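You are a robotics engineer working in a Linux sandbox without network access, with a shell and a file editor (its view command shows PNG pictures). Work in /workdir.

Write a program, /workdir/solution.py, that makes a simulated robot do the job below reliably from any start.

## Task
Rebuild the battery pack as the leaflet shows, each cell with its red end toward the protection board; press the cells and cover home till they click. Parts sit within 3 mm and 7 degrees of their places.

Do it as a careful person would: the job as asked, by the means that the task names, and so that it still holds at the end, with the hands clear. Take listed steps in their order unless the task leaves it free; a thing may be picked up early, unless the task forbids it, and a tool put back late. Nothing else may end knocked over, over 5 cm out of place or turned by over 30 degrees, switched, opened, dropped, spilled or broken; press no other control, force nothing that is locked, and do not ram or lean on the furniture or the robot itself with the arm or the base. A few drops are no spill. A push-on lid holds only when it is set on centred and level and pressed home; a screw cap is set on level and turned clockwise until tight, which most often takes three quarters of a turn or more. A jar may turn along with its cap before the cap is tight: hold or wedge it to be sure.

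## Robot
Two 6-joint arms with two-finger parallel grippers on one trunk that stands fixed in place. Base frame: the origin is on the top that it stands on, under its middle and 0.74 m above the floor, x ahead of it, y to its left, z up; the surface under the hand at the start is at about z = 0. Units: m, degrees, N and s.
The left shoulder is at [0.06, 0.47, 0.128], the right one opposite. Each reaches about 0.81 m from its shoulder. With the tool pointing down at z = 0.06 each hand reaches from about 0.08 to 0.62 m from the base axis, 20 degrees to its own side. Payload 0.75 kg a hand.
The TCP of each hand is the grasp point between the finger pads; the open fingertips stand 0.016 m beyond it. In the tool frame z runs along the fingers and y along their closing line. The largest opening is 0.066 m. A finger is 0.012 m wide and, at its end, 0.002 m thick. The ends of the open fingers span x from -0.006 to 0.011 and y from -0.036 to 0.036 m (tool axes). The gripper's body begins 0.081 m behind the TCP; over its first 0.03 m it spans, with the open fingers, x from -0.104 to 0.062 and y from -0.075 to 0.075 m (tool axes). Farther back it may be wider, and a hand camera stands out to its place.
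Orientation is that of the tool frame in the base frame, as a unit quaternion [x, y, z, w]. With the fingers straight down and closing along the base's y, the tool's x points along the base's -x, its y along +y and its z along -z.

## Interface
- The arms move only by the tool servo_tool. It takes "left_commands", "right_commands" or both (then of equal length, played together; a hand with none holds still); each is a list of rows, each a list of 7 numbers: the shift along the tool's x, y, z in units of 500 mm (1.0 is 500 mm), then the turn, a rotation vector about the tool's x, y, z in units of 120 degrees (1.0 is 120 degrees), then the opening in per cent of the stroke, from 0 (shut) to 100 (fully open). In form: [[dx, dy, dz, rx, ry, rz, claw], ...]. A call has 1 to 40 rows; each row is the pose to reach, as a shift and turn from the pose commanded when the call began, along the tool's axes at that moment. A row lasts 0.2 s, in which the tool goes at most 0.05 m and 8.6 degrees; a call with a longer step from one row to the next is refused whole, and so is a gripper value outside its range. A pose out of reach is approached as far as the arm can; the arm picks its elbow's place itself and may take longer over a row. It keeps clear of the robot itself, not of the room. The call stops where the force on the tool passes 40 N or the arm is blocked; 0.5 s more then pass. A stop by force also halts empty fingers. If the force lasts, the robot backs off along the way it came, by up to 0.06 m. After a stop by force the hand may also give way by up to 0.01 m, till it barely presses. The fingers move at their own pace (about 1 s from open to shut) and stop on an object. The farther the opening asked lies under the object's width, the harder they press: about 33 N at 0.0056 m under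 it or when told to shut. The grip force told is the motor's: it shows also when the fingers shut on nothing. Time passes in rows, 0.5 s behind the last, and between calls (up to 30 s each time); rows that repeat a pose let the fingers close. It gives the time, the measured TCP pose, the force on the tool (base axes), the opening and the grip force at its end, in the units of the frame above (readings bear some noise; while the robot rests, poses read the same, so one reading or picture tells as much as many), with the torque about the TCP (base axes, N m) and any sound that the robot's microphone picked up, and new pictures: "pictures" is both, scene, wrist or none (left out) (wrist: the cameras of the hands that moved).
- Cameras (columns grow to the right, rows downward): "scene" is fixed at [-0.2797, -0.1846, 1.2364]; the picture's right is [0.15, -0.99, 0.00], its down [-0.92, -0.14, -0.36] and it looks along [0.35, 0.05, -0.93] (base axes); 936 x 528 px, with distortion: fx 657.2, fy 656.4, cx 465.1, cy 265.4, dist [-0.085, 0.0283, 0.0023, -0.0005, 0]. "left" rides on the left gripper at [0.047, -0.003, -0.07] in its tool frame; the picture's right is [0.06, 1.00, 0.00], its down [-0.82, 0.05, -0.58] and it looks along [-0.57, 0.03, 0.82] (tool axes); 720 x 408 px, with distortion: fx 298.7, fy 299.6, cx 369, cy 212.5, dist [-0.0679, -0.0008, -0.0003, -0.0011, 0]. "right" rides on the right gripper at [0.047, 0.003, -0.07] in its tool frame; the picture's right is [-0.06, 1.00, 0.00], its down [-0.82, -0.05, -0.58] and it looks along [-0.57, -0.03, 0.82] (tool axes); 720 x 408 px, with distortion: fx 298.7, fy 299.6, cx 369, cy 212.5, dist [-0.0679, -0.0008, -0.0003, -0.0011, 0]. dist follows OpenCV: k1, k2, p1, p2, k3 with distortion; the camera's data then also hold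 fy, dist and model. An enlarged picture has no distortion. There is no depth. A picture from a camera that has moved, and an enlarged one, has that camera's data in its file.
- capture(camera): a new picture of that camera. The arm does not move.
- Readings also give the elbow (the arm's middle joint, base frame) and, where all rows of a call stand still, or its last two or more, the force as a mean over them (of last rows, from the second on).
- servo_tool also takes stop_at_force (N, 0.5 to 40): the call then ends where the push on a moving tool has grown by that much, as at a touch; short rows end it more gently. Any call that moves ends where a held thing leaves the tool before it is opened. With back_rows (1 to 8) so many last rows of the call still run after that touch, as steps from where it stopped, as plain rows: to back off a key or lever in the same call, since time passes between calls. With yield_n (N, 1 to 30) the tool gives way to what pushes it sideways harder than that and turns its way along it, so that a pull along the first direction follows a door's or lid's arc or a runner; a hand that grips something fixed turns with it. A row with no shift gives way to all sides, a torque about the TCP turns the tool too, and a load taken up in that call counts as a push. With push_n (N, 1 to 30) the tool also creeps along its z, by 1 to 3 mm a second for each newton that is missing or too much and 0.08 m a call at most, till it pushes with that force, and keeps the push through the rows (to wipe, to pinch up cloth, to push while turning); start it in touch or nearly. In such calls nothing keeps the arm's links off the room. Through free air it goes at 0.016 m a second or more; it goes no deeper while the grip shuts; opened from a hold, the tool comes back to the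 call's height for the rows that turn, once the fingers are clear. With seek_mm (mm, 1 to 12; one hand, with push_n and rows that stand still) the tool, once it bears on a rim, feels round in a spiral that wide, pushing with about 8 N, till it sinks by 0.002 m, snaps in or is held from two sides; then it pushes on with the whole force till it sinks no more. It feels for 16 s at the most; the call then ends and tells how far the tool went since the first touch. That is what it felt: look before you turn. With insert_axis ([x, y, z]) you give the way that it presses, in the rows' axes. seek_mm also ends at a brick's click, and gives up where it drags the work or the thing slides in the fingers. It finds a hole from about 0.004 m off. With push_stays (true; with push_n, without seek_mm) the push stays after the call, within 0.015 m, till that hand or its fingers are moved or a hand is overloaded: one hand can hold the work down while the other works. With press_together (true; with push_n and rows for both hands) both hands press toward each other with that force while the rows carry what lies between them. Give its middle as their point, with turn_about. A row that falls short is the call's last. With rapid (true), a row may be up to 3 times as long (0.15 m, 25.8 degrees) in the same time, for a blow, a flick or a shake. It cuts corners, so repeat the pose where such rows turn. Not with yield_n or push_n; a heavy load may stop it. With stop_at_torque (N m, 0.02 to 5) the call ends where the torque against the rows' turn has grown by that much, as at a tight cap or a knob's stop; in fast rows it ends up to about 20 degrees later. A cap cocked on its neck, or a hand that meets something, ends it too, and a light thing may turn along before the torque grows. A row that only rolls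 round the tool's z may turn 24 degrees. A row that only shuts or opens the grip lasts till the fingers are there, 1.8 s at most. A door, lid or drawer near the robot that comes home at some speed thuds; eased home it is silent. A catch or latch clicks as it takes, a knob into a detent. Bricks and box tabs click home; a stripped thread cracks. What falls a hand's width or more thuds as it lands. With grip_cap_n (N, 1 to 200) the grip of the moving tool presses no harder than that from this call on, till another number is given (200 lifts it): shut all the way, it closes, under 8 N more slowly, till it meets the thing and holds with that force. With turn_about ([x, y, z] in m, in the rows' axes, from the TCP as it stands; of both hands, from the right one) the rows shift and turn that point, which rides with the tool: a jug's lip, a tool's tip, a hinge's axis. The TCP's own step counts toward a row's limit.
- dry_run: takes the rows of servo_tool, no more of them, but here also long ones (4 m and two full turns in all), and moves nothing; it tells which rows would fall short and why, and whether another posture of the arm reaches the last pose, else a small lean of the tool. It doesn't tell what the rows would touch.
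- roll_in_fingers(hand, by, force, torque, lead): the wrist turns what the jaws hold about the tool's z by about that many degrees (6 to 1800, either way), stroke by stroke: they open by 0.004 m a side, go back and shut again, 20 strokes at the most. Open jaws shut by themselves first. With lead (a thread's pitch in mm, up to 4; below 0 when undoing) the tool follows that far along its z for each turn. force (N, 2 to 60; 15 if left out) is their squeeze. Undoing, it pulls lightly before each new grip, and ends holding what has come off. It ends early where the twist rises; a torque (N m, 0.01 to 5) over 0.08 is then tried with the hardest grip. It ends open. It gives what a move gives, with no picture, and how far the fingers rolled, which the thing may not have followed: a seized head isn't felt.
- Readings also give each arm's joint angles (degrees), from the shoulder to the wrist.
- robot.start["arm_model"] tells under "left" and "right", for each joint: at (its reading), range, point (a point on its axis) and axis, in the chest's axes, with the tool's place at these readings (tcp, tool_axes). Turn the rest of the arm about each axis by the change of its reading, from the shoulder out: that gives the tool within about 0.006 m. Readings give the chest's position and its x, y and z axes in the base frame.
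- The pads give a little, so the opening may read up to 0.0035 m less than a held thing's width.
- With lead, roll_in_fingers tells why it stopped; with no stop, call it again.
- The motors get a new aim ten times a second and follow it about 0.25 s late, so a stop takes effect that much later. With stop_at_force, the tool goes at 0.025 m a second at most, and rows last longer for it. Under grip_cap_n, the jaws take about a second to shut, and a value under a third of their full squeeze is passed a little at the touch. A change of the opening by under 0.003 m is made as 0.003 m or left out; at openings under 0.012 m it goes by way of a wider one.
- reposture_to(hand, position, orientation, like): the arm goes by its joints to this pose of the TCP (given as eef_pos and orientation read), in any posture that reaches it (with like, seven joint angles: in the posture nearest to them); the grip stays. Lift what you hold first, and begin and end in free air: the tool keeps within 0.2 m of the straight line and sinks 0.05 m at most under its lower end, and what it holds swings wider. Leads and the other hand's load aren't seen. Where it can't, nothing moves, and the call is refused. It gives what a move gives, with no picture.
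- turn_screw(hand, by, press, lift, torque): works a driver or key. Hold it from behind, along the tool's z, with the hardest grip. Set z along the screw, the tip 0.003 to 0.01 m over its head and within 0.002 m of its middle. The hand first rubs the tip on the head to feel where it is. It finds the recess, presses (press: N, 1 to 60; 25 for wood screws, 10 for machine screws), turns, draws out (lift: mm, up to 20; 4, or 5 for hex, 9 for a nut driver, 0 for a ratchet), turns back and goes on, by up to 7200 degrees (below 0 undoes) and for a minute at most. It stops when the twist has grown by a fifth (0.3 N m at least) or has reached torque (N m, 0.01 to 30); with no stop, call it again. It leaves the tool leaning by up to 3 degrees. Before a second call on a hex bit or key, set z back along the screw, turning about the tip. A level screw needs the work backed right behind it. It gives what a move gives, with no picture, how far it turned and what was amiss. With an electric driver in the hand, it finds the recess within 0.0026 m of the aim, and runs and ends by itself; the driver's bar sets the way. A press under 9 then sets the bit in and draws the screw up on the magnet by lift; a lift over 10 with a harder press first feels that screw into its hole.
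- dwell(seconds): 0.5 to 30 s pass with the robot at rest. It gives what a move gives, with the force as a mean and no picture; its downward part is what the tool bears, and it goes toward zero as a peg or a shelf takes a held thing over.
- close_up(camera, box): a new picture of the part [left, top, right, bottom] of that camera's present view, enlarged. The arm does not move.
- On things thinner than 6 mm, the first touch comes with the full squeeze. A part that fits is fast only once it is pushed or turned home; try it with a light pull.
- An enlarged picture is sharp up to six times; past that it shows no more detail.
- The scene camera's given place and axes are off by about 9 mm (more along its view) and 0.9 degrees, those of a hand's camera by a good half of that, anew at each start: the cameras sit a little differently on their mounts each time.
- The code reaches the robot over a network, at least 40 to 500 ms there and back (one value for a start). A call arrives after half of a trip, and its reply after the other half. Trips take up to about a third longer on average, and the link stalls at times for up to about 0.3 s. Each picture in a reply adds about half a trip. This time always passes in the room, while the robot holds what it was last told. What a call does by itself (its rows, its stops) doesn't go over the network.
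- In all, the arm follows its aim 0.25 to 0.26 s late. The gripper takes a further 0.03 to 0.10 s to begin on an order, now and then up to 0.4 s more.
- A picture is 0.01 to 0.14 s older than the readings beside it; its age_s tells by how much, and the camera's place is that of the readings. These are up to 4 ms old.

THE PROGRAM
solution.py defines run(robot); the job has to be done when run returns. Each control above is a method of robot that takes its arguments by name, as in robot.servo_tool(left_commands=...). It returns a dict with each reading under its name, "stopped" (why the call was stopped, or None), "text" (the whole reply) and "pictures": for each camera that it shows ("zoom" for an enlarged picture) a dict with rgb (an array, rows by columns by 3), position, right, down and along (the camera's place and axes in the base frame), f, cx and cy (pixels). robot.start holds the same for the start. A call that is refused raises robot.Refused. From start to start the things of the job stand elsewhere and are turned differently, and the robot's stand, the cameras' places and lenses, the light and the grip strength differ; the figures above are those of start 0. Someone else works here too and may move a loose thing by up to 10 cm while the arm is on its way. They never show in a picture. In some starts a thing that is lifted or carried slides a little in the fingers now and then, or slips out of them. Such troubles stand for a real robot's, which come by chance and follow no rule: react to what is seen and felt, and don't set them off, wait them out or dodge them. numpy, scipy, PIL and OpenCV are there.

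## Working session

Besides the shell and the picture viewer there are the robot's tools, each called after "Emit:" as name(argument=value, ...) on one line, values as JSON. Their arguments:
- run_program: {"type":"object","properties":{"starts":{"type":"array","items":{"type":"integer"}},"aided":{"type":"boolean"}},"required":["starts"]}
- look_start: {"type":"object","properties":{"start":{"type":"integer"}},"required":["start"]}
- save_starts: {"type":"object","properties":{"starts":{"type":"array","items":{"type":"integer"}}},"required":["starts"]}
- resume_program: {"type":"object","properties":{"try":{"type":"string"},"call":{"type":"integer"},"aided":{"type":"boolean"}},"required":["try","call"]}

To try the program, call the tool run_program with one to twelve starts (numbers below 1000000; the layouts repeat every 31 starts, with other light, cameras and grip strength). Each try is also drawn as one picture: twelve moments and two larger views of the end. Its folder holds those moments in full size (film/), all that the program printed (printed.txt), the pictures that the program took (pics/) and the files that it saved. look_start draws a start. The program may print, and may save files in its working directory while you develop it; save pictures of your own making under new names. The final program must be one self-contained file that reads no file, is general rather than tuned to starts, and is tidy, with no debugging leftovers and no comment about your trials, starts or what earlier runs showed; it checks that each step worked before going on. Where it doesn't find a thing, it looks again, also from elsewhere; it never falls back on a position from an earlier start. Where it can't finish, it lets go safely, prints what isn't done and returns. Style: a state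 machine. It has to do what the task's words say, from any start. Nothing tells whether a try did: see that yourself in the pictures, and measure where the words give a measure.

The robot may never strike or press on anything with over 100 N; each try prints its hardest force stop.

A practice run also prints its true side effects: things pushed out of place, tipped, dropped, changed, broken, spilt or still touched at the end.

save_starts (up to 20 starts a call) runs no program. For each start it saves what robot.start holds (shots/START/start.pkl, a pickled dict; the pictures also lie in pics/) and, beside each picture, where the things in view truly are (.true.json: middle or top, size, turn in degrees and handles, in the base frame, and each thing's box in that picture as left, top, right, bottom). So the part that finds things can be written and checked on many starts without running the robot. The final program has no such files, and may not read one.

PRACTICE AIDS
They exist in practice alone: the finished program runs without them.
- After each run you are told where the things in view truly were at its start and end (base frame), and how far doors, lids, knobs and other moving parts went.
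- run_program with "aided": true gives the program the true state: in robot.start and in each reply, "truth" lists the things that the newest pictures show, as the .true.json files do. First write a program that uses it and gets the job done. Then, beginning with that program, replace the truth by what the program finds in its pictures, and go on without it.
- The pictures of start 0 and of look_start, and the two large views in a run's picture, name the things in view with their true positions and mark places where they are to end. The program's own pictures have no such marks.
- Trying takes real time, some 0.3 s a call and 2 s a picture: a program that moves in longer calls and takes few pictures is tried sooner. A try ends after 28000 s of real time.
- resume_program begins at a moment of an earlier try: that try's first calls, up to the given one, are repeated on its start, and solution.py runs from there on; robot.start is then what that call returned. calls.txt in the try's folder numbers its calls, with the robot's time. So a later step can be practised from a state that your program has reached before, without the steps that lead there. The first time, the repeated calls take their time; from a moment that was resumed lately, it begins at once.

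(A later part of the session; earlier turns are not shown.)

```bash
cd /workdir; cat src/70_job.py
```

```text
# ---------------------------------------------------------------- the job, as a state machine

SHELL_AREA = ((100, 450), (-220, 220))  # in the base frame
# What else stands on the table: the shape that is looked for, the shape that is kept clear of, and where to look.
FIXTURES = {"leaflet": (LEAFLET_FACE, LEAFLET, ((-120, 150), (110, 230))), "tray": (TRAY[:1], TRAY, ((-470, -340), (10, 200)))}
# Views of the shell for calibrating: fingertips' x and height, yaw, pitch and lean, mirrored for the left arm.
CALIBRATION_VIEWS = ((70, 95, 0, 0, 0), (70, 60, 0, 0, -15), (20, 55, 0, -18, 0), (95, 60, 0, 12, 8),
                     (30, 60, 180, 0, 0), (60, 80, 180, 10, 12), (50, 70, 45, 0, 0))
PUSHES = (9, 15, 21, 28, 35, 42)  # newtons, asked one after the other till the click
MOST_TRIES, MOST_MISSES, MOST_SEARCHES, MOST_REFUSALS = 12, 3, 3, 4


class Job:
    """Each state is a method that returns the next state, or None at the end."""

    def __init__(self, robot):
        self.robot = robot
        self.arms = [Arm(robot, side) for side in ("right", "left")]
        self.bench = Bench(self.arms)
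        self.told_scene = View.of(robot.start["pictures"]["scene"]).told
        self.calibration = None
        self.scene = None  # the scene camera's pose, if that camera shows the shell
        self.uncalibrated = list(self.arms)
        self.ghosts = []  # parts that the scene camera showed, but that a hand's camera didn't find
        self.plan = self.way = None
        self.inspected = False
        self.hold = None  # the tool's pose in the frame of the part that it holds
        self.shell = np.eye(4)  # the shell's pose as the working hand last saw it
        self.searches = self.refusals = 0
        self.trouble = None

    def run(self):
        state = self.begin
        while state is not None:
            try:
                state = state()
            except self.robot.Refused:
                self.refusals += 1
                if self.refusals > 2 * MOST_REFUSALS:
                    state = self.report
                elif self.refusals > MOST_REFUSALS or self.calibration is None:
                    state = self.give_up("the robot refused its orders")
                else:
                    state = self.recover

    # ------------------------------------------------------------ moving about

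    def parking(self, arm):
        """Where a hand waits: to its own side, and farther ahead where the scene camera has to look past its elbow."""
        ahead = 410 if -arm.sign * self.told_scene[1, 3] > 450 else 270
        return arm.base @ pose((ahead, -arm.sign * 480, 250), DOWN)

    def route(self, arm, T):
        load = np.zeros((0, 3))
        if self.hold is not None and arm is self.plan.arm:
            load = move(inv(self.hold), self.plan.part.kind.points)
        return self.bench.route(arm, arm.solve(T), load)

    def park(self, *arms):
        for arm in arms:
            if not arm.parked:
                arm.opening = STROKE if arm.width > STROKE - 2 else arm.opening
                path = self.route(arm, self.parking(arm))
                arm.parked = path is not None and arm.sweep(path)
        return all(arm.parked for arm in arms)

    def travel(self, arm, T, then=()):
        """Takes a hand to a pose, if the robot will let it go there and on through further poses."""
        if not self.park(*[other for other in self.arms if other is not arm]):
            return False
        path = self.route(arm, T)
        if path is None or not arm.reaches(np.vstack([path, *[arm.solve(further) for further in then]])):
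            self.bench.barred.append((arm, T))
            return False
        arm.parked = False
        return arm.sweep(path)

    def holding(self):
        return self.hold is not None and -4.5 < self.plan.arm.width - self.plan.width < 1.5

    def let_go(self):
        """Opens the fingers a little and takes them up and away."""
        arm, self.hold = self.plan.arm, None
        arm.grip(min(max(self.plan.width, arm.width) + SLACK, STROKE))
        arm.glide(raised(arm.tool(), 30))

    def look_at(self, point, distance, frame=None):
        """Brings a hand's camera over a point; gives the arm and its picture."""
        arm, T = self.bench.vantage(np.array(point, float), distance)
        if arm is not None:
            arm.opening = STROKE
        return (arm, arm.look(frame)) if arm is not None and self.travel(arm, T) else (None, None)

    # ------------------------------------------------------------ finding out where things are

    def begin(self):
        """Takes both hands out of the view and finds the shell, which all other places are measured from."""
        for arm in self.arms:
            arm.parked = arm.glide(self.parking(arm), pace=25)
        for margin in (150, 400):
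            frame = move(inv(self.told_scene), area_corners(np.add(SHELL_AREA, (-margin, margin))))
            shell = find_shell(close_up(self.robot, "scene", frame), self.told_scene, SHELL, SHELL_AREA, -90)
            if shell is not None:
                self.scene = inv(shell) @ self.told_scene
                self.calibration = Calibration(self.arms, inv(flattened(shell)))
                return self.survey
        return self.scout

    def scout(self):
        """The scene camera doesn't show the shell: the hands look for it, and will do all the looking from then on."""
        for y, arm in product((200, 80), self.arms):
            arm.glide(pose((200, -arm.sign * y, 250), DOWN), pace=25)
            view = arm.look()
            arm.parked = arm.glide(self.parking(arm), pace=25)
            shell = find_shell(view, view.told, SHELL, SHELL_AREA, -90)
            if shell is not None:
                self.calibration = Calibration(self.arms, inv(flattened(shell)))
                return self.calibrate
        return self.give_up("the shell was not found")

    def note(self, view, camera, area, blinds=(), depth=1.0, ghosts=()):
        """Adds the missing parts that a picture shows to those known."""
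        for kind in filter(self.missing, SEARCH):
            for part in find_parts(view, camera, kind, area, blinds, depth, fallen=self.plan is not None):
                taken = [solid for other in self.bench.loose + self.bench.placed()
                         if other.kind is kind or kind is PCBS for solid in other.bulk()]
                taken += [solid for solids in self.bench.fixtures.values() for solid in solids]
                column = part.T[:3, 3] + np.outer(np.arange(-10, 11, 5), EZ)
                known = any(solid.depth(column).min() < 0 for solid in taken)
                false = any(ghost.kind is kind and gap(ghost.T, part.T)[0] < 5 for ghost in ghosts)
                if self.missing(kind) and not known and not false:
                    self.bench.loose.append(part)

    def note_fixtures(self, view, camera, blinds=()):
        for name, (face, solids, area) in FIXTURES.items():
            T = None if name in self.bench.fixtures else find_fixture(view, camera, face, area, blinds)
            if T is not None:
                self.bench.fixtures[name] = [solid.at(T) for solid in solids]

    def keep_centred(self, shell, tolerance):
        """If the shell has been shifted, measures all places from it anew. Gives its pose after that."""
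        if shell is None or np.abs(move(shell, JIG[0].corners) - JIG[0].corners)[:, :2].max() < tolerance:
            return shell
        back = inv(flattened(shell))
        self.scene = None if self.scene is None else back @ self.scene
        self.calibration.rebase(back)
        for part in self.bench.loose:
            part.T = part.T if part.astray() else back @ part.T
        self.bench.fixtures = {name: [solid.at(back) for solid in solids] for name, solids in self.bench.fixtures.items()}
        return back @ shell

    def missing(self, kind):
        return self.bench.wanted(kind) - sum(part.kind is kind for part in self.bench.loose)

    def survey(self):
        """Finds the leaflet, the tray and the loose parts with the scene camera."""
        self.bench.loose = []
        if self.scene is None:
            return self.calibrate if self.uncalibrated else self.search
        self.park(*self.arms)
        if len(self.bench.fixtures) < len(FIXTURES):
            frame = np.vstack([move(pose((*np.mean(area, 1), 0)), surround(np.eye(4), solids, 60))
                               for _, solids, area in FIXTURES.values()])
            self.note_fixtures(close_up(self.robot, "scene", move(inv(self.scene), frame)), self.scene)
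        view = close_up(self.robot, "scene", move(inv(self.scene), area_corners(TABLE)))
        self.keep_centred(find_shell(view, self.scene, self.bench.pack(), ((-130, 130), (-130, 130)), 0), 8)
        self.note(view, self.scene, TABLE, ghosts=self.ghosts)
        return self.calibrate if self.uncalibrated else self.search

    def calibrate(self):
        """Lets one hand look at the shell from several sides, to learn where its fingers and camera truly are."""
        arm, views = self.uncalibrated[0], []
        arm.opening = STROKE
        for x, z, yaw, pitch, lean in CALIBRATION_VIEWS:
            shifts = np.arange(-30, 121, 15)
            poses = np.array([hand((arm.sign * (x + shift), 0, z), yaw + 90 - 90 * arm.sign, pitch, arm.sign * lean + more)
                              for more in (0, -10 * arm.sign, 10 * arm.sign) for shift in shifts])
            costs = np.concatenate([(shifts / 30) ** 2 + extra for extra in (0, 3, 3)])
            _, T = self.bench.cheapest(poses, costs, STROKE, [arm])
            if self.calibration.sure(arm) or T is None or not self.travel(arm, T):
                continue
            views.append(arm.look())
            self.calibration.add_tip(arm, fit_fingertips(views, arm))
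            fit = fit_shell(views[-1], arm, SHELL, 12 if self.calibration.count(arm) else 54)
            if fit.good(0.6, 150):
                self.calibration.add(arm, fit)
        if self.calibration.count(arm) < 3 or arm not in self.calibration.tips:
            return self.give_up(f"the {arm.side} hand could not make out the shell")
        self.uncalibrated.pop(0)
        return self.calibrate if self.uncalibrated else self.search

    def search(self):
        """Looks with the hands' cameras for things that the scene camera didn't show; for parts first round the mast."""
        for name, (_, _, area) in FIXTURES.items():
            arm, view = (None, None) if name in self.bench.fixtures else self.look_at((*np.mean(area, 1), 0), 350)
            if view is not None:
                self.note_fixtures(view, arm.camera(), arm.blinds())
        mast = self.arms[0].base[:2, 3]
        stations = product(*[np.arange(low + 70, high, 140) for low, high in TABLE])
        for x, y in sorted(stations, key=lambda station: np.linalg.norm(station - mast - (0, 100))):
            if not any(self.missing(kind) for kind in SEARCH):
                return self.choose
            arm, view = self.look_at((x, y, 10), 260)
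            if view is not None:
                self.note(view, arm.camera(), ((x - 180, x + 180), (y - 180, y + 180)), arm.blinds(), 4.0)
        self.ghosts, self.searches = [], self.searches + 1
        return self.choose

    # ------------------------------------------------------------ bringing one part to its seat

    def choose(self):
        """Picks the next part, its seat, the arm and the grip."""
        if all(seat.filled for seat in self.bench.seats):
            return self.finish
        plans = self.bench.plans()
        if not plans:
            return self.survey if self.searches < MOST_SEARCHES else self.give_up("a part was not found")
        self.plan = plans[0]
        if not np.isfinite(self.plan.cost):
            return self.retry(self.plan.seat, self.reconsider)
        if self.plan.part.kind is COVERS and not self.plan.part.astray():
            return self.retry(self.plan.seat, self.take_aim if self.inspected else self.inspect)
        return self.retry(self.plan.seat, self.approach)

    def retry(self, seat, state):
        seat.tries += 1
        return state if seat.tries <= MOST_TRIES else self.give_up(f"the {seat.name} took too many tries")

    def reconsider(self):
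        """No grip seems to work: measures the part closely, and gives the grips that failed another chance."""
        part, self.bench.barred = self.plan.part, []
        arm, view = self.look_at(part.T[:3, 3], 150, surround(part.T, part.kind.solids, 25))
        if view is not None and not self.measure(view, arm, part):
            self.ghosts.append(part)
            return self.survey
        return self.choose

    def measure(self, view, arm, part):
        """Corrects a loose part's pose from a hand's picture; tells whether the picture shows it."""
        others = [solid.at(inv(arm.camera())) for solid in self.bench.obstacles(part)]
        T = refine_part(view, arm.camera(), part, arm.blinds() + others)
        if T is not None:
            part.T = Part(part.kind, T).T
        return T is not None

    def inspect(self):
        """Makes sure that all sits right before the cover goes on."""
        inside, arm, view = self.bench.seats[:-1], None, None
        for seat in inside:
            if view is None or not seat.holds(self.seated(view, arm, seat)):
                arm, view = self.look_at(seat.poses[0][:3, 3], 150)
                if view is not None and not (self.sight_shell(view, arm) and seat.holds(self.seated(view, arm, seat))):
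                    seat.filled, view = seat.holds(self.examine(seat), 3, 3, 7), None
        self.inspected = all(seat.filled for seat in inside)
        return self.take_aim if self.inspected else self.survey

    def take_aim(self):
        """Sights the shell with the empty hand, from where the cover will hide it."""
        plan, arm = self.plan, self.plan.arm
        arm.opening = STROKE
        there = self.travel(arm, plan.seat.ways[0, 0] @ inv(plan.part.T) @ plan.grasp)
        return self.approach if there and self.sight_shell(arm.look(), arm) else self.survey

    def examine(self, seat):
        """Looks closely at a seat; gives the pose of a part that lies in it or nearly so, or None."""
        part = Part(seat.kind, raised(seat.poses[0], 4))
        self.bench.loose.append(part)
        arm, view = self.look_at(part.T[:3, 3], 150, surround(part.T, seat.kind.solids, 25))
        self.bench.loose.remove(part)
        if view is None:
            return None
        self.sight_shell(view, arm, [solid.at(inv(arm.camera()) @ part.T) for solid in seat.kind.solids])
        T = self.seated(view, arm, seat)
        return T if seat.holds(T) else refine_part(view, inv(self.shell) @ arm.camera(), part, arm.blinds())

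    def sight_shell(self, view, arm, load=()):
        """Notes where a hand's picture shows the shell; tells whether it does."""
        T = best_fit(fit_shell(view, arm, self.bench.pack(), search, load) for search in (0, 9, 30))
        self.shell = np.eye(4) if T is None else self.keep_centred(arm.camera() @ T, 4)
        return T is not None

    def seated(self, view, arm, seat):
        """The pose of a part that a hand's picture shows in a seat, or None."""
        return find_seated(view, inv(self.shell) @ arm.camera(), seat, arm.blinds())

    def approach(self):
        """Hovers over the part and measures it with the hand's camera."""
        arm, part = self.plan.arm, self.plan.part
        for _ in range(3):
            plan, hover = self.plan, self.plan.grasp @ pose((0, 0, -HOVER))
            arm.opening = min(plan.opening + 21, STROKE)
            if not self.travel(arm, hover, (plan.grasp, raised(plan.grasp, LIFT))):
                self.bench.barred.append((arm, plan.grasp))
                return self.choose
            if not self.measure(arm.look(surround(part.T, part.kind.solids, 14)), arm, part):
                self.bench.barred.append((arm, plan.grasp))
                return self.look_around
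            self.plan = self.bench.replan(plan)
            distance, angle = gap(self.plan.grasp, plan.grasp)
            if not np.isfinite(self.plan.cost) or self.plan.arm is not arm:
                break
            if distance < 18 and angle < 20:
                return self.grasp
        return self.choose

    def look_around(self):
        """The part isn't where it was: looks for it nearby, else over the whole table."""
        arm, lost = self.plan.arm, self.plan.part
        self.bench.loose.remove(lost)
        arm.opening = STROKE
        arm.glide(raised(arm.tool(), 40))
        area = lost.T[:2, 3:] + (-150, 150)
        self.note(arm.look(), arm.camera(), area, arm.blinds(), 6.0)
        if not self.missing(lost.kind):
            return self.choose
        self.ghosts.append(lost)
        return self.survey

    def grasp(self):
        """Closes the fingers on the part and lifts it."""
        plan, arm = self.plan, self.plan.arm
        near = plan.grasp @ pose((0, 0, -20))
        arm.opening = plan.opening
        arm.glide(near)
        arm.settle(near, 1.0, 1.5)
        arm.glide(plan.grasp, pace=5)
        if gap(arm.tool(), plan.grasp)[0] < 7:
            arm.settle(plan.grasp, 1.5, 1.0, 2, 2)
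            if arm.bearing:
                arm.glide(raised(arm.tool(), arm.above(plan.grasp)))
            arm.grip(0)
            tip = move(arm.tool(), TIP)
            held = inv(arm.tool()) @ pose(tip, turn(EZ, plan.twist)) @ pose(-tip) @ plan.part.T
            held[1, 3] = 0
            self.take(held)
        if not self.holding():
            self.bench.barred.append((arm, plan.grasp))
            self.let_go()
            return self.choose
        self.bench.loose.remove(plan.part)
        arm.glide(raised(arm.tool(), LIFT))
        return self.carry

    def take(self, held):
        self.hold = inv(unrolled(held, -EZ) if self.plan.part.kind.round else held)

    def best_way(self):
        plan = self.plan
        costs = self.bench.layings(plan.seat, self.hold[None], np.array([plan.width]))[plan.arm][:, 0]
        costs += [gap(plan.arm.tool(), way[0] @ self.hold)[1] / 90 for way in plan.seat.ways]
        return plan.seat.ways[costs.argmin()] if np.isfinite(costs.min()) and self.bench.ready(plan.seat) else None

    def carry(self):
        """Brings the part over its seat, and measures both the part in the fingers and the shell."""
        plan, arm, kind = self.plan, self.plan.arm, self.plan.part.kind
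        for _ in range(3):
            self.way = self.best_way()
            if not self.holding() or self.way is None or not self.travel(arm, self.way[0] @ self.hold):
                break
            view = arm.look(surround(arm.tool() @ inv(self.hold), kind.solids, 22))
            held = refine_held(view, arm, kind, inv(self.hold))
            if held is None:
                break
            self.take(held)
            load = [solid.at(inv(arm.mount) @ held) for solid in kind.solids]
            if not (kind is COVERS or self.sight_shell(view, arm, load) or self.sight_shell(arm.look(), arm, load)):
                break
            self.way = self.best_way()
            if self.way is not None and gap(arm.tool(), self.way[0] @ self.hold)[1] < 20:
                return self.lay
        return self.recover

    def lay(self):
        """Lowers the part into its seat and lets go."""
        seat, arm = self.plan.seat, self.plan.arm
        goals = self.shell @ self.way @ self.hold
        arm.clicked = False
        for goal in goals[1:seat.free]:
            arm.glide(goal, pace=4)
            arm.settle(goal, 0.7, 1.3, 0.6 if seat.kind is COVERS else 1.2, 4)
            if arm.bearing:
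                return self.back_off
        arm.glide(*goals[seat.free:], pace=3)
        if not self.holding():
            return self.recover
        if (inv(self.shell) @ arm.tool() @ inv(self.hold) - seat.poses[0])[2, 3] > seat.proud:
            return self.back_off
        self.let_go()
        seat.clicked, seat.presses = arm.clicked, 0
        return self.check if seat.top is None else self.press

    def press(self):
        """Pushes on the part with the fingertips, harder and harder till it clicks: on its middle, then toward its ends."""
        seat, worker = self.plan.seat, self.plan.arm
        opening, reach = (9, 15) if seat.kind.round else (20, 70)
        spot = seat.poses[0][:2, 3] + ((0, -reach, reach)[seat.presses], 0)
        seat.presses += 1
        angles = np.array(list(product((0, 180), (0, -8, 8, -16, 16), (0, -4, 4, -8, 8, -12, 12))))
        poses = np.array([hand((*spot, seat.top + 14), *each) for each in angles])
        costs = (angles[:, 1] / 8) ** 2 + (angles[:, 2] / 4) ** 2 + (poses[:, :3, 0] @ worker.tool()[:3, 0] < 0)
        arm, T = self.bench.cheapest(poses, costs, opening, self.arms)
        if arm is None:
            return self.check
        arm.opening, arm.clicked = opening, seat.clicked
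        T = self.shell @ T if arm is worker else T
        if not self.travel(arm, T):
            return self.check
        arm.settle(T, 1.0, 2.0)
        arm.glide(raised(T, -9.5), pace=3)
        sunk = arm.push(PUSHES, move(T, TIP)[2] - 7) < move(T, TIP)[2] - 12
        arm.glide(raised(arm.tool(), 20))
        seat.clicked = arm.clicked
        seat.filled = seat.clicked and sunk
        return self.choose if seat.filled else self.check

    def check(self):
        """Looks whether the part sits in its seat. If it nearly does it is pressed again, else it counts as loose."""
        seat = self.plan.seat
        T = self.examine(seat)
        seat.filled = seat.holds(T) and (seat.top is None or seat.clicked)
        if seat.filled:
            return self.choose
        if seat.top is not None and seat.presses < 3 and seat.holds(T, 4, 9, 9):
            return self.press
        if T is None:
            return self.survey
        self.bench.loose.append(Part(seat.kind, T))
        return self.choose

    # ------------------------------------------------------------ when something has gone amiss

    def back_off(self):
        """The part has met something on its way in: lifts it for another try or, after some, starts afresh."""
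        plan = self.plan
        plan.arm.glide(raised(plan.arm.tool(), 25))
        plan.misses += 1
        return self.retry(plan.seat, self.carry if plan.misses < MOST_MISSES else self.recover)

    def put_down(self):
        """Sets a part that is still in the fingers down on a free spot."""
        arm = self.plan.arm
        for _ in range(3):
            spot = self.bench.resting_place(self.plan, self.hold) if self.holding() else None
            if spot is not None and self.travel(arm, raised(spot, 30) @ self.hold):
                arm.glide(raised(spot, 9) @ self.hold)
                break
        if self.holding():
            points = move(arm.tool() @ inv(self.hold), self.plan.part.kind.points)
            arm.glide(raised(arm.tool(), floor(points.mean(0)) - points[:, 2].min()), pace=4)
        self.let_go()

    def recover(self):
        if self.hold is not None:
            self.put_down()
        return self.survey

    def give_up(self, trouble):
        self.trouble = trouble
        return self.finish

    def finish(self):
        """Lets go of everything and takes the hands away."""
        if self.hold is not None:
            self.put_down()
        if self.calibration is not None:
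            self.park(*self.arms)
        return self.report

    def report(self):
        left = [seat.name for seat in self.bench.seats if not seat.filled]
        print(f"Stopped because {self.trouble}. Not done: {', '.join(left)}." if left else "The pack is assembled.")


def run(robot):
    Job(robot).run()
```

```bash
cd /workdir; cat src/00_head.py src/10_geom.py src/15_shapes.py
```

```text
from itertools import chain, product

import cv2
import numpy as np
from scipy import ndimage
from scipy.optimize import least_squares, linear_sum_assignment
from scipy.spatial.transform import Rotation
# ---------------------------------------------------------------- poses (millimetres, 4 x 4)

EX, EY, EZ = np.eye(3)
DEGREES = np.array([1] * 3 + [np.pi / 180] * 3)  # turns a shift and a turn in degrees into a step


def unit(v):
    return np.asarray(v, float) / (np.linalg.norm(v) + 1e-12)


def rot(vector):
    """Rotation matrix of a rotation vector in radians."""
    return cv2.Rodrigues(np.asarray(vector, float).reshape(3, 1))[0]


def turn(axis, degrees):
    return rot(unit(axis) * np.radians(degrees))


def rotvec(matrix):
    return Rotation.from_matrix(matrix).as_rotvec()


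def pose(place=(0, 0, 0), axes=None):
    T = np.eye(4)
    T[:3, 3] = place
    if axes is not None:
        T[:3, :3] = axes
    return T


def inv(T):
    return pose(-T[:3, :3].T @ T[:3, 3], T[:3, :3].T)


def move(T, points):
    return np.asarray(points, float) @ T[:3, :3].T + T[:3, 3]


def step(six):
    """Pose of a shift (mm) and a rotation vector (radians)."""
    return pose(six[:3], rot(six[3:]))


def unstep(T):
    return np.r_[T[:3, 3], rotvec(T[:3, :3])]


def gap(A, B):
    """Distance in mm and angle in degrees between two poses."""
    d = unstep(inv(A) @ B)
    return np.linalg.norm(d[:3]), np.degrees(np.linalg.norm(d[3:]))


def blend(A, B, share):
    axes = A[:3, :3] @ rot(share * rotvec(A[:3, :3].T @ B[:3, :3]))
    return pose(A[:3, 3] + share * (B[:3, 3] - A[:3, 3]), axes)


def raised(T, height):
    return pose((0, 0, height)) @ T


def heading(direction):
    return np.degrees(np.arctan2(direction[1], direction[0]))


def flattened(T):
    """What a pose has of a shift and a turn on the table."""
    return pose((*T[:2, 3], 0), turn(EZ, heading(T[:3, 0])))


def squared(matrix):
    u, _, v = np.linalg.svd(matrix)
    return u @ v


class Solid:
    """A convex body made of rings of corners. 'tint' names the colour measure that is higher inside its outline."""

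    def __init__(self, rings, tint=None, only_top=False, hollow=False):
        self.rings = rings = np.array(rings, float)
        self.tint, self.only_top, self.hollow = tint, only_top, hollow
        self.corners = rings.reshape(-1, 3)
        self.middle = self.corners.mean(0)
        along = np.roll(rings[:-1], -1, 1) - rings[:-1]
        cap = np.cross(along[0, 0], along[0, 1])
        normals = np.vstack([cap, *np.cross(along, rings[1:] - rings[:-1]), cap])
        normals /= np.linalg.norm(normals, axis=1, keepdims=True)
        anchors = np.vstack([rings[0, 0], *rings[:-1], rings[-1, 0]])
        normals *= np.sign(((anchors - self.middle) * normals).sum(1))[:, None]
        self.normals, self.offsets = normals, (normals * anchors).sum(1)

    def at(self, T):
        return Solid(move(T, self.rings), self.tint, self.only_top, self.hollow)

    def all_edges(self):
        """Pairs of corner numbers: those round each ring, then those from ring to ring."""
        number = np.arange(len(self.corners)).reshape(self.rings.shape[:2])
        return np.vstack([np.c_[number.ravel(), np.roll(number, -1, 1).ravel()],
                          np.c_[number[:-1].ravel(), number[1:].ravel()]])

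    def edges(self, eye):
        """The edges that make the outline seen from a point."""
        front = self.normals @ eye > self.offsets
        sides = front[1:-1].reshape(len(self.rings) - 1, -1)
        bands = np.vstack([np.full_like(sides[0], front[0]), sides, np.full_like(sides[0], front[-1])])
        round_about, lengthwise = bands[1:] != bands[:-1], sides != np.roll(sides, 1, 1)
        if self.only_top:
            round_about[:-1], round_about[-1], lengthwise[:] = False, front[-1], False
        return self.all_edges()[np.r_[round_about.ravel(), lengthwise.ravel()]]

    def hides(self, eye, points, margin=0.0):
        """Whether the lines of sight from the eye to the points pass through the body."""
        room = self.offsets + margin - self.normals @ eye
        rate = (points - eye) @ self.normals.T
        rate[np.abs(rate) < 1e-9] = 1e-9
        cut = room / rate
        enter = np.where(rate < 0, cut, 0.0).max(1)
        leave = np.where(rate > 0, cut, 1.0).min(1)
        return (enter < leave) & (enter < 0.995)

    def depth(self, points):
        """How far outside (above zero) or inside (below zero) the points lie."""
        return (points @ self.normals.T - self.offsets).max(-1)


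def rectangle(x, y, z):
    return [(x[0], y[0], z), (x[1], y[0], z), (x[1], y[1], z), (x[0], y[1], z)]


def block(x, y, z, tint=None, only_top=False, hollow=False):
    return Solid([rectangle(x, y, height) for height in z], tint, only_top, hollow)


def span(middle, size):
    return middle - size / 2, middle + size / 2


def rod(profile, tint=None, sides=36):
    """A turned body along x, from pairs of x and radius."""
    a = np.linspace(0, 2 * np.pi, sides, endpoint=False)
    return Solid([np.c_[np.full(sides, x), r * np.cos(a), r * np.sin(a)] for x, r in profile], tint)


def post(x, y, z, radius, tint=None, only_top=False, sides=20):
    """A cylinder along z."""
    a = np.linspace(0, 2 * np.pi, sides, endpoint=False)
    return Solid([np.c_[x + radius * np.cos(a), y + radius * np.sin(a), np.full(sides, end)] for end in z],
                 tint, only_top)


# ---------------------------------------------------------------- the shapes of things
# The work frame is the shell's: x toward the protection board's pegs, y toward the leaflet, z up from the table.

SIDES = (-1, 1)
SLOT_X = (56.0, -13.0, -82.0)
ROW_Y = 15.0
CRADLES = ((-150, -82), (-50, -82), (50, -82), (150, -82), (-180, 0), (-180, 75))

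CELL = [rod([(-32.5, 8.25), (-31.5, 9.25), (20.5, 9.25)], "green"), rod([(20.5, 9.25), (31.5, 9.25), (32.5, 8.25)], "red")]
PCB = [block((-21.95, 21.95), (-8.92, 8.92), (0, 1.6), "green"),
       Solid([rectangle((-x, x), (-y, y), z) for x, y, z in ((11.07, 4.48, 1.6), (11.07, 4.48, 18.85), (10.2, 3.6, 19.75))],
             "cream"),
       *[post(side * 17.5, 0, (1.6, 1.7), 2.36, "red", True) for side in SIDES]]
COVER = [Solid([rectangle((-x, x), (-y, y), z) for x, y, z in ((121, 28.9, 0), (121, 28.9, 16.5), (120.5, 27.4, 18))],
               "dark"),
         block((-70.8, 40.6), (-19.3, 19.3), (18, 18.1), "light", True)]

BOARD_TOP = 5.0
KIT_BOARD = block((-220, 220), (-120, 120), (-20, BOARD_TOP), "beige", True)
JIG = [block((-136, 136), (-41.8, 41.8), (5, 14.1), "grey", True),
       block((-121.2, 121.2), (-28.7, 28.7), (14.1, 19.1), "dark", hollow=True),
       *[block(sorted((a * 121, a * 132.2)), span(b * 14.1, 15.8), (14.1, 17.7), "red") for a in SIDES for b in SIDES]]
MARKS = [block(span(x + 13.1, 9.5), span(side * ROW_Y, 9.5), (16.8, 16.9), "red", True)
         for x in SLOT_X for side in SIDES]
CONTACTS = [block(span(x + 34.6, 3.3), span(side * ROW_Y, 13.4), (16.9, 31), "red") for x in SLOT_X for side in SIDES]
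SHELL = JIG + MARKS + CONTACTS
UPRIGHTS = [*CONTACTS, block((-118.2, -115), (-22, 22), (17, 32)),
            *[block(span(x + side * 23, 7), y, (17, 28.5)) for x in SLOT_X for side in SIDES
              for y in ((-28, -24.3), (-5.7, 5.7), (24.3, 28))]]
GROUND = [block((-900, 900), (-900, 900), (-50, 0)), KIT_BOARD, JIG[0], block((-133, 133), (-29, 29), (5, 19.1)),
          block(span(185, 12), span(10, 26), (0, 11)),
          *[block(span(x + a * 24, 6), span(y + b * 8.7, 4), (0, 9.5)) for x, y in CRADLES for a in SIDES for b in SIDES]]

LEAFLET = [Solid([rectangle((-211, 211), (y, 193), z) for y, z in ((0, 0), (150, 265))])]
LEAFLET_ZONE = [Solid([rectangle((-320, 320), (y, 350), z) for y, z in ((135, 0), (285, 265))])]  # till it is found
LEAFLET_FACE = [Solid([rectangle((-211, 211), (y, y + 2), z) for y, z in ((2, 2), (151, 263.5))], "light")]
TRAY = [block((-133.5, 133.5), (-93.5, 93.5), (0, 40), "bluish"), block((-125, 105), (-80, 85), (40, 55))]

# In the robot's base frame: the camera mast with its foot, and the feet of both arms.
ROBOT = [post(0, 0, (0, 45), 52), post(0, 0, (45, 900), 35),
         *[post(60, side * 470, (0, top), radius) for side in SIDES for top, radius in ((70, 105), (220, 65))]]

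# In the tool's frame.
TIP = np.array([3.0, 0.0, 16.0])  # midway between the fingertips
STROKE = 66.0
DOWN = np.diag([-1.0, 1.0, -1.0])


def finger_ring(side, opening, up):
    """The four corners of a finger at some height over its tip."""
    back, front, inner, outer = [np.interp(up, (0, 30, 78), sizes) for sizes in (
        (-5, -15.7, -36), (5, 10.87, 25), (-0.05, 2.97, 1), (1.5, 15.34, 48))]
    inner, outer = side * (opening / 2 + inner), side * (opening / 2 + outer)
    return TIP + [(back, inner, -up), (front, inner, -up), (front, outer, -up), (back, outer, -up)]


def fingers(opening):
    """The ends of both fingers, then their roots, which only hide things."""
    ends = [Solid([finger_ring(side, opening, up) for up in (0, 30)], "dark") for side in SIDES]
    roots = [Solid([finger_ring(side, opening, 32) + (0, 0, 6), finger_ring(side, opening, 78)]) for side in SIDES]
    return ends + roots


def hand_points(opening):
    """Points on the skin of the fingers, the camera, the gripper and the wrist, from the fingertips up."""
    rings = np.array([finger_ring(side, opening, up) for up in (0, 4, 8, 13, 19, 26, 35, 48, 62) for side in SIDES])
    middles = (rings + np.roll(rings, 1, 1))[6:] / 2
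    rail = product((-36, 0, 32), (-75, -50, 50, 75), (-81, -111))
    bracket = product((-104, -70), (-24, 0, 24), (-81, -135))
    camera = product((30, 64), (-24, 24), (-55, -111))
    return np.vstack([*rings, *middles, *rail, *bracket, *camera, post(0, 0, (-230, -160), 50, sides=8).corners])


def fingertip_points(*openings):
    """Points over the ends of the fingers at some openings, with a margin to their sides."""
    across = [side * opening / 2 for side in SIDES for opening in openings]
    return TIP + list(product(np.linspace(-7, 7, 4), across, [0]))


def hand(tip, yaw, pitch=0.0, lean=0.0):
    """The tool's pose with the fingertips at a place: pitched about their closing line, leaning across it."""
    axes = turn(EZ, yaw) @ turn(EX, lean) @ turn(EY, pitch) @ DOWN
    return pose(np.array(tip, float) - axes @ TIP, axes)
```

```bash
cd /workdir; cat src/20_vision.py src/30_kin.py
```

```text
# ---------------------------------------------------------------- fitting outlines of known shapes to pictures

# Colour measures: weights of the shares of red, green and blue, and of the brightness. Of a tint's measures, at least
# one is higher inside an outline than outside; the first is what shows from afar.
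TINTS = {"red": [(1, -1, 0, 0)], "green": [(-0.5, 1, -0.5, 0)], "grey": [(-1, 0, 1, 0)], "bluish": [(-3, 0, 3, 0)],
         "beige": [(1, 0, -1, 0)], "dark": [(0, 0, 0, -0.2)], "light": [(0, 0, 0, 0.2)],
         "cream": [(0, 0, 0, 0.2), (0, 0, 0, -0.1), (0.5, -1, 0.5, 0)]}
# The least and the most that a step in a measure counts for in a search, where that is not the usual.
RISE, USUAL_RISE = {"red": (-0.1, 0.2), "grey": (-0.03, 0.06), "bluish": (-0.02, 0.07)}, (-0.04, 0.08)


class View:
    """An undistorted picture with its lens, and the pose that its camera is said to have."""

    def __init__(self, rgb, f, centre, told):
        self.rgb, self.f, self.centre, self.told = np.asarray(rgb, np.float32), f, np.array(centre, float), told
        self.size = np.array(self.rgb.shape[1::-1])
        self.smooth = cv2.GaussianBlur(self.rgb, (0, 0), 0.6)

    @classmethod
    def of(cls, picture):
        axes = squared(np.c_[picture["right"], picture["down"], picture["along"]])
        told = pose(np.array(picture["position"]) * 1000, axes)
        return cls(picture["rgb"], float(picture["f"]), (picture["cx"], picture["cy"]), told)

    def pixels(self, points):
        return points[..., :2] / np.maximum(points[..., 2:], 1.0) * self.f + self.centre

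    def holds(self, pixels, border=2):
        return ((pixels > border) & (pixels < self.size - 1 - border)).all(-1)

    def sample(self, pixels, image=None):
        grid = np.asarray(pixels, np.float32)
        return cv2.remap(self.smooth if image is None else image, grid[..., 0], grid[..., 1], cv2.INTER_LINEAR,
                         borderMode=cv2.BORDER_REPLICATE)

    def levelled(self, camera, area, height, grain):
        """The picture that the camera would take looking straight down on an area, at 'grain' mm to the pixel."""
        (left, right), (near, far) = area
        x, y = np.meshgrid(np.arange(left, right, grain), np.arange(far, near, -grain))
        seen = move(inv(camera), np.stack([x, y, np.full_like(x, height)], -1))
        blur = max(0.4 * grain * self.f / np.median(np.linalg.norm(seen, axis=-1)), 0.3)
        rgb = self.sample(self.pixels(seen), cv2.GaussianBlur(self.rgb, (0, 0), blur))
        eye = camera[:3, 3]
        centre = (eye[0] - left) / grain, (far - eye[1]) / grain
        return View(rgb, (eye[2] - height) / grain, centre, pose(eye, turn(EX, 180)))


def close_up(robot, camera, points=None):
    """A camera's whole view without distortion, or the part that holds some points given in the camera's frame."""
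    lens = robot.start["pictures"][camera]
    size = np.array(lens["rgb"].shape[1::-1], float)
    corner, part = np.zeros(2), size
    if points is not None:
        flat = np.clip(points[:, :2] / np.maximum(points[:, 2:], 10), -1.3, 1.3)
        flat *= 1 + lens.get("dist", [0])[0] * (flat ** 2).sum(1, keepdims=True)
        pixels = np.clip(flat * lens["f"] + (lens["cx"], lens["cy"]), 0, size)
        part = size * np.clip((np.ptp(pixels, axis=0) / size).max(), 1 / 6, 1)
        corner = np.clip((pixels.min(0) + pixels.max(0) - part) / 2, 0, size - part)
    box = [int(round(edge)) for edge in (*corner, *(corner + part))]
    return View.of(robot.close_up(camera=camera, box=box)["pictures"]["zoom"])


def measure(rgb, tint):
    total = rgb.sum(-1, keepdims=True)
    return np.concatenate([rgb / (total + 30), np.log(total + 40)], -1) @ np.array(TINTS[tint], np.float32).T


def outline(view, solids, T, blockers=(), spacing=4.0):
    """Points on the visible outlines of solids at pose T in the camera's frame: their solids' numbers, places, directions.

    Blockers are solids in the camera's frame that may stand in the way."""
    eye = inv(T)[:3, 3]
    owner, points, tangents = [np.zeros(0, int)], [np.zeros((0, 3))], [np.zeros((0, 3))]
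    for k, solid in enumerate(solids):
        pairs = solid.edges(eye) if solid.tint else []
        if not len(pairs):
            continue
        a, b = solid.corners[pairs[:, 0]], solid.corners[pairs[:, 1]]
        ends = move(T, a), move(T, b)
        length = np.linalg.norm(view.pixels(ends[0]) - view.pixels(ends[1]), axis=1)
        total = np.cumsum(np.minimum(length, 1200)) / spacing
        count = np.diff(np.r_[0, np.round(total)]).astype(int)
        edge = np.repeat(np.arange(len(pairs)), count)
        share = (np.arange(len(edge)) - np.repeat(np.cumsum(count) - count, count) + 0.5) / count[edge]
        owner.append(np.full(len(edge), k))
        points.append(a[edge] + share[:, None] * (b - a)[edge])
        tangents.append(((b - a) / np.linalg.norm(b - a, axis=1, keepdims=True))[edge])
    owner, points, tangents = map(np.concatenate, (owner, points, tangents))
    seen = move(T, points)
    keep = (seen[:, 2] > 20) & view.holds(view.pixels(seen), 4)
    owner, points, tangents, seen = owner[keep], points[keep], tangents[keep], seen[keep]
    keep = np.ones(len(points), bool)
    for k, solid in enumerate(solids):
        if not solid.hollow:
            keep &= ~(solid.hides(eye, points, -0.05) & (owner != k))
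    for solid in blockers:
        keep &= ~solid.hides(np.zeros(3), seen, 1.0)
    return owner[keep], points[keep], tangents[keep]


def inwards(view, solids, T, owner, points, tangents):
    """The pixels of outline points, and the direction in the picture that leads from each into its solid."""
    here = view.pixels(move(T, points))
    along = view.pixels(move(T, points + 0.1 * tangents)) - here
    inward = along[:, ::-1] * (1, -1) / (np.linalg.norm(along, axis=1, keepdims=True) + 1e-12)
    middles = np.array([s.rings[-1].mean(0) if s.only_top else s.middle for s in solids])
    return here, inward * np.sign(((view.pixels(move(T, middles))[owner] - here) * inward).sum(1))[:, None]


def match(view, solids, T, reach, blockers=(), spacing=4.0):
    """Looks across each outline point, up to 'reach' pixels, for the edge that belongs there."""
    owner, points, tangents = outline(view, solids, T, blockers, spacing)
    if not len(points):
        return owner, points, tangents, np.zeros((0, 2)), np.zeros((0, 2)), np.zeros(0)
    here, inward = inwards(view, solids, T, owner, points, tangents)
    along = inward[:, ::-1] * (1, -1)
    half = int(np.ceil(reach)) + 2
    across = np.arange(-half, half + 1)
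    line = here[:, None] + across[None, :, None] * inward[:, None]
    colours = sum(view.sample(line + s * along[:, None]) for s in (-1.5, 0.0, 1.5)) / 3
    rise = view.holds(line[:, 1:-1], 1).astype(np.float32)
    for tint in {solids[k].tint for k in set(owner)}:
        mine = np.array([s.tint == tint for s in solids])[owner]
        level = measure(colours[mine], tint)
        rise[mine] *= (level[:, 2:] - level[:, :-2]).max(-1)
    inner = rise[:, 1:-1]
    peak = (inner >= rise[:, :-2]) & (inner >= rise[:, 2:])
    best = np.argmax(np.minimum(inner, 0.2) * peak * np.exp(-0.5 * (across[2:-2] / reach) ** 2), 1)
    rows = np.arange(len(best))
    strength = np.clip((inner[rows, best] - 0.015) / 0.03, 0, 1) * peak[rows, best]
    near = colours[rows[:, None], np.clip(best[:, None] + np.arange(-1, 6), 0, 2 * half)]
    return owner, points, tangents, inward, here + (across[2:-2][best] + steepest(near))[:, None] * inward, strength


def steepest(colours):
    """Where, from the middle of seven samples across an edge, the one colour turns fastest into the other."""
    mix = (colours * (colours[:, 5] - colours[:, 1])[:, None]).sum(-1)
    rise = mix[:, 2:] - mix[:, :-2]
    best = np.argmax(rise[:, 1:4], 1)
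    low, top, high = (rise[np.arange(len(best)), best + k] for k in range(3))
    return best - 1 + np.clip(0.5 * (low - high) / np.minimum(low - 2 * top + high, -1e-9), -0.5, 0.5)


class Fit:
    """The pose of a shape in the camera's frame, which points of its outline were found, and how firm the pose is."""

    def __init__(self, T, found, owner, ends, hinge, firmness):
        self.T, self.found, self.owner, self.ends, self.hinge, self.firmness = T, found, owner, ends, hinge, firmness
        self.support = float(found.mean()) if len(found) else 0.0

    def good(self, support, count=40, among=slice(None)):
        return len(self.found[among]) >= count and self.found[among].mean() >= support

    def whole(self, support, count=40):
        """Whether the edges across the shape were found too; those along it fit just as well when it is shifted."""
        return self.good(support, count) and self.good(0.7 * support, 8, self.ends)


def fit_outline(view, solids, T, doubt, reaches, blockers=(), pivot=(0, 0, 0), spacing=4.0):
    """Refines a shape's pose. 'doubt' bounds it (mm and degrees, in the shape's axes about the pivot);
    'reaches' are the search widths of the rounds, in mm at the pivot."""
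    hinge, start = pose(pivot), T
    stiffness = np.diag(1 / (np.array(doubt, float) * DEGREES) ** 2)
    firmness = np.zeros((6, 6))
    for reach in reaches:
        width = max(reach * view.f / max(np.linalg.norm(move(T, pivot)), 60), 2.0)
        _, points, _, inward, target, strength = match(view, solids, T, width, blockers, spacing)
        for narrow in (1.0, 0.7, 0.5, 0.35, 0.35):
            seen = move(T, points)
            miss = ((target - view.pixels(seen)) * inward).sum(1)
            bound = max(width * narrow, 1.3)
            weight = strength * np.clip(1 - (miss / bound) ** 2, 0, 1) ** 2 / max(bound, 2.0) ** 2
            slope = np.c_[inward, -(inward * seen[:, :2]).sum(1) / seen[:, 2]] * (view.f / seen[:, 2:]) @ T[:3, :3]
            J = np.c_[slope, np.cross(points - pivot, slope)]
            firmness = J.T @ (J * weight[:, None])
            pull = J.T @ (weight * miss) - stiffness @ unstep(inv(start @ hinge) @ T @ hinge)
            T = T @ hinge @ step(np.linalg.solve(firmness + stiffness, pull)) @ inv(hinge)
    width = max(0.5 * view.f / max(np.linalg.norm(move(T, pivot)), 60), 1.2)
    owner, points, tangents, inward, target, strength = match(view, solids, T, 2 * width, blockers, spacing)
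    miss = ((target - view.pixels(move(T, points))) * inward).sum(1)
    return Fit(T, (np.abs(miss) < width) & (strength > 0.25), owner, np.abs(tangents[:, 0]) < 0.5, hinge, firmness)


def tint_maps(image, solids, blur):
    return {tint: cv2.split(cv2.GaussianBlur(measure(image, tint), (0, 0), blur))
            for tint in {s.tint for s in solids} if tint}


def probes(view, solids, T, width, blockers=(), spacing=8.0):
    """Outline points with the image offset that leads 'width' mm inward from each, and their tints."""
    owner, points, tangents = outline(view, solids, T, blockers, spacing)
    offsets = inwards(view, solids, T, owner, points, tangents)[1] * np.maximum(width * view.f / move(T, points)[:, 2:], 1.2)
    return points, offsets, np.array([s.tint for s in solids])[owner]


def slide(view, solids, T, shifts, turns=(0,), lifts=(0,), pitch=2.0, blockers=(), pivot=(0, 0, 0)):
    """Tries a shape at a grid of places round T (in its own x and y, up to 'shifts' mm) and gives the best."""
    pixel = view.f / max(np.linalg.norm(move(T, pivot)), 60)
    points, inward, tints = probes(view, solids, T, 0.8 * pitch, blockers, max(3 * pixel, 4))
    if len(points) < 10:
        return T
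    maps = tint_maps(view.rgb, solids, max(0.45 * pitch * pixel, 0.6))
    grid = np.stack(np.meshgrid(*[np.arange(-s, s + 0.01, pitch) for s in shifts], [0.0]), -1).reshape(-1, 3)
    best = (-np.inf, T)
    for angle in turns:
        for lift in lifts:
            base = T @ pose(np.add(pivot, (0, 0, lift)), turn(EZ, angle)) @ pose(np.negative(pivot))
            at = view.pixels(move(base, points)[None] + (grid @ base[:3, :3].T)[:, None])
            score = np.zeros(len(grid))
            for tint in set(tints):
                mine = tints == tint
                rise = np.max([view.sample(at[:, mine] + inward[mine], level) - view.sample(at[:, mine] - inward[mine], level)
                               for level in maps[tint]], 0)
                score += (np.clip(rise, -0.05, 0.15) * view.holds(at[:, mine])).sum(1)
            if score.max() > best[0]:
                best = (score.max(), base @ pose(grid[score.argmax()]))
    return best[1]


def hunt(view, camera, solids, area, height, grain, headings, count):
    """The likeliest poses of a shape that lies at some height in an area of the frame in which the camera is given."""
    pad = int(max(np.linalg.norm(solid.corners, axis=1).max() for solid in solids) * 1.7 / grain) + 3
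    (left, right), (near, far) = area
    flat = view.levelled(camera, np.add(area, (-pad * grain, pad * grain)), height, grain)
    maps = tint_maps(flat.rgb, solids, 0.7)
    columns, rows = flat.size - 2 * pad
    middle = left + columns // 2 * grain, far - rows // 2 * grain, height
    best, angles = np.zeros((rows, columns), np.float32), np.zeros((rows, columns))
    for angle in headings:
        T = inv(flat.told) @ pose(middle, turn(EZ, angle))
        points, inward, tints = probes(flat, solids, T, 1.3 * grain, spacing=2.5)
        at = flat.pixels(move(T, points)) - (columns // 2, rows // 2)
        pairs = np.clip(np.round(np.c_[at + inward, at - inward]), 0, 2 * pad).astype(int)
        score = np.ones_like(best)
        for tint, (level, *_) in maps.items():
            total, (least, most) = np.zeros_like(best), RISE.get(tint, USUAL_RISE)
            mine = pairs[tints == tint]
            mine = mine[::len(mine) // 40 + 1]
            for a, b, c, d in mine:
                total += np.clip(level[b:b + rows, a:a + columns] - level[d:d + rows, c:c + columns], least, most)
            score *= np.maximum(total, 0) / (max(len(mine), 1) * most)
        angles[score > best], best = angle, np.maximum(score, best)
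    peaks = np.argwhere((best == ndimage.maximum_filter(best, 7)) & (best > 0))
    peaks = peaks[np.argsort(-best[tuple(peaks.T)])[:count]]
    return [(best[row, column], pose((left + column * grain, far - row * grain, height), turn(EZ, angles[row, column])))
            for row, column in peaks]
# ---------------------------------------------------------------- arm kinematics

MOVING = [0, 1, 3, 4, 5, 6]
WAIST_LIMIT = 76.4  # beyond it the arm would meet the robot's body
ELBOW_LIMIT = 18.0  # below it the arm is stretched
MARGINS = np.array([0.7, 3, 4, 5, 2.5, 4])  # degrees that each joint is to keep from its ends


def spin(axis, angles):
    """Rotation matrices about one axis, for any array of angles in radians."""
    cross = np.cross(np.eye(3), axis)
    angles = np.asarray(angles)[..., None, None]
    return np.eye(3) + np.sin(angles) * cross + (1 - np.cos(angles)) * (cross @ cross)


def apply(matrices, vectors):
    return np.einsum("...ij,...j->...i", matrices, vectors)


def angle_about(axis, u, v):
    return np.arctan2(np.cross(u, v) @ axis, (u * v).sum(-1) - (u @ axis) * (v @ axis))


class Chain:
    """The six joints of an arm, as the robot's model tells them. Angles in degrees, places in the base frame."""

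    def __init__(self, model, start):
        chest = pose(np.array(start["chest position"]) * 1000, squared(np.array(start["chest axes"], float).T))
        self.zero = np.array(model["at"], float)[MOVING]
        self.limits = np.array(model["range"], float)[MOVING]
        self.limits[0], self.limits[2, 0] = (-WAIST_LIMIT, WAIST_LIMIT), ELBOW_LIMIT
        self.points = move(chest, np.array(model["point"])[MOVING] * 1000)
        self.axes = np.array([chest[:3, :3] @ unit(model["axis"][k]) for k in MOVING])
        self.tool = chest @ pose(np.array(model["tcp"]) * 1000, squared(np.array(model["tool_axes"], float).T))

    def at(self, q):
        """The tool's poses for any array of joint angles."""
        angles = np.radians(q - self.zero)
        T = np.tile(self.tool, angles.shape[:-1] + (1, 1))
        for k in reversed(range(6)):
            T[..., :3, 3] -= self.points[k]
            T[..., :3, :] = spin(self.axes[k], angles[..., k]) @ T[..., :3, :]
            T[..., :3, 3] += self.points[k]
        return T

    def jacobian(self, q):
        """The tool's shift (mm) and turn (radians) per degree of each joint."""
        here, *there = self.at(q + np.vstack([np.zeros(6), 0.1 * np.eye(6)]))
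        return 10 * np.array([np.r_[T[:3, 3] - here[:3, 3], rotvec(T[:3, :3] @ here[:3, :3].T)] for T in there]).T

    def solve(self, T):
        """Joint angles for any array of tool poses, whatever their limits; not a number where out of reach."""
        a, (_, shoulder, elbow, _, wrist, _) = self.axes, self.points
        whole = T @ inv(self.tool)
        aim = apply(whole[..., :3, :3], wrist) + whole[..., :3, 3] - shoulder
        upper, lower = elbow - shoulder, wrist - elbow
        waist = angle_about(a[0], upper + lower, aim)
        aim = apply(spin(a[0], -waist), aim)
        cosine = ((aim ** 2).sum(-1) - upper @ upper - lower @ lower) / (2 * np.sqrt((upper @ upper) * (lower @ lower)))
        bent = angle_about(a[2], upper, lower)
        bend = np.sign(bent) * np.arccos(np.where(np.abs(cosine) < 1, cosine, np.nan)) - bent
        lift = angle_about(a[1], upper + apply(spin(a[2], bend), lower), aim)
        rest = spin(a[2], -bend) @ spin(a[1], -lift) @ spin(a[0], -waist) @ whole[..., :3, :3]
        pointing, cocked = apply(rest, a[5]), angle_about(a[4], a[3], a[5])
        pitch = np.sign(cocked) * np.arccos(np.clip(pointing @ a[3], -1, 1)) - cocked
        twist = angle_about(a[3], apply(spin(a[4], pitch), a[5]), pointing)
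        roll = angle_about(a[5], a[4], apply(spin(a[4], -pitch) @ spin(a[3], -twist) @ rest, a[4]))
        q = self.zero + np.degrees(np.stack([waist, lift, bend, twist, pitch, roll], -1))
        return (q + 180) % 360 - 180

    def room(self, q):
        """How many margins are left to the nearest joint's end; below zero also where out of reach."""
        left = np.minimum(q - self.limits[:, 0], self.limits[:, 1] - q)
        return np.nan_to_num((left / MARGINS).min(-1), nan=-90.0)
```

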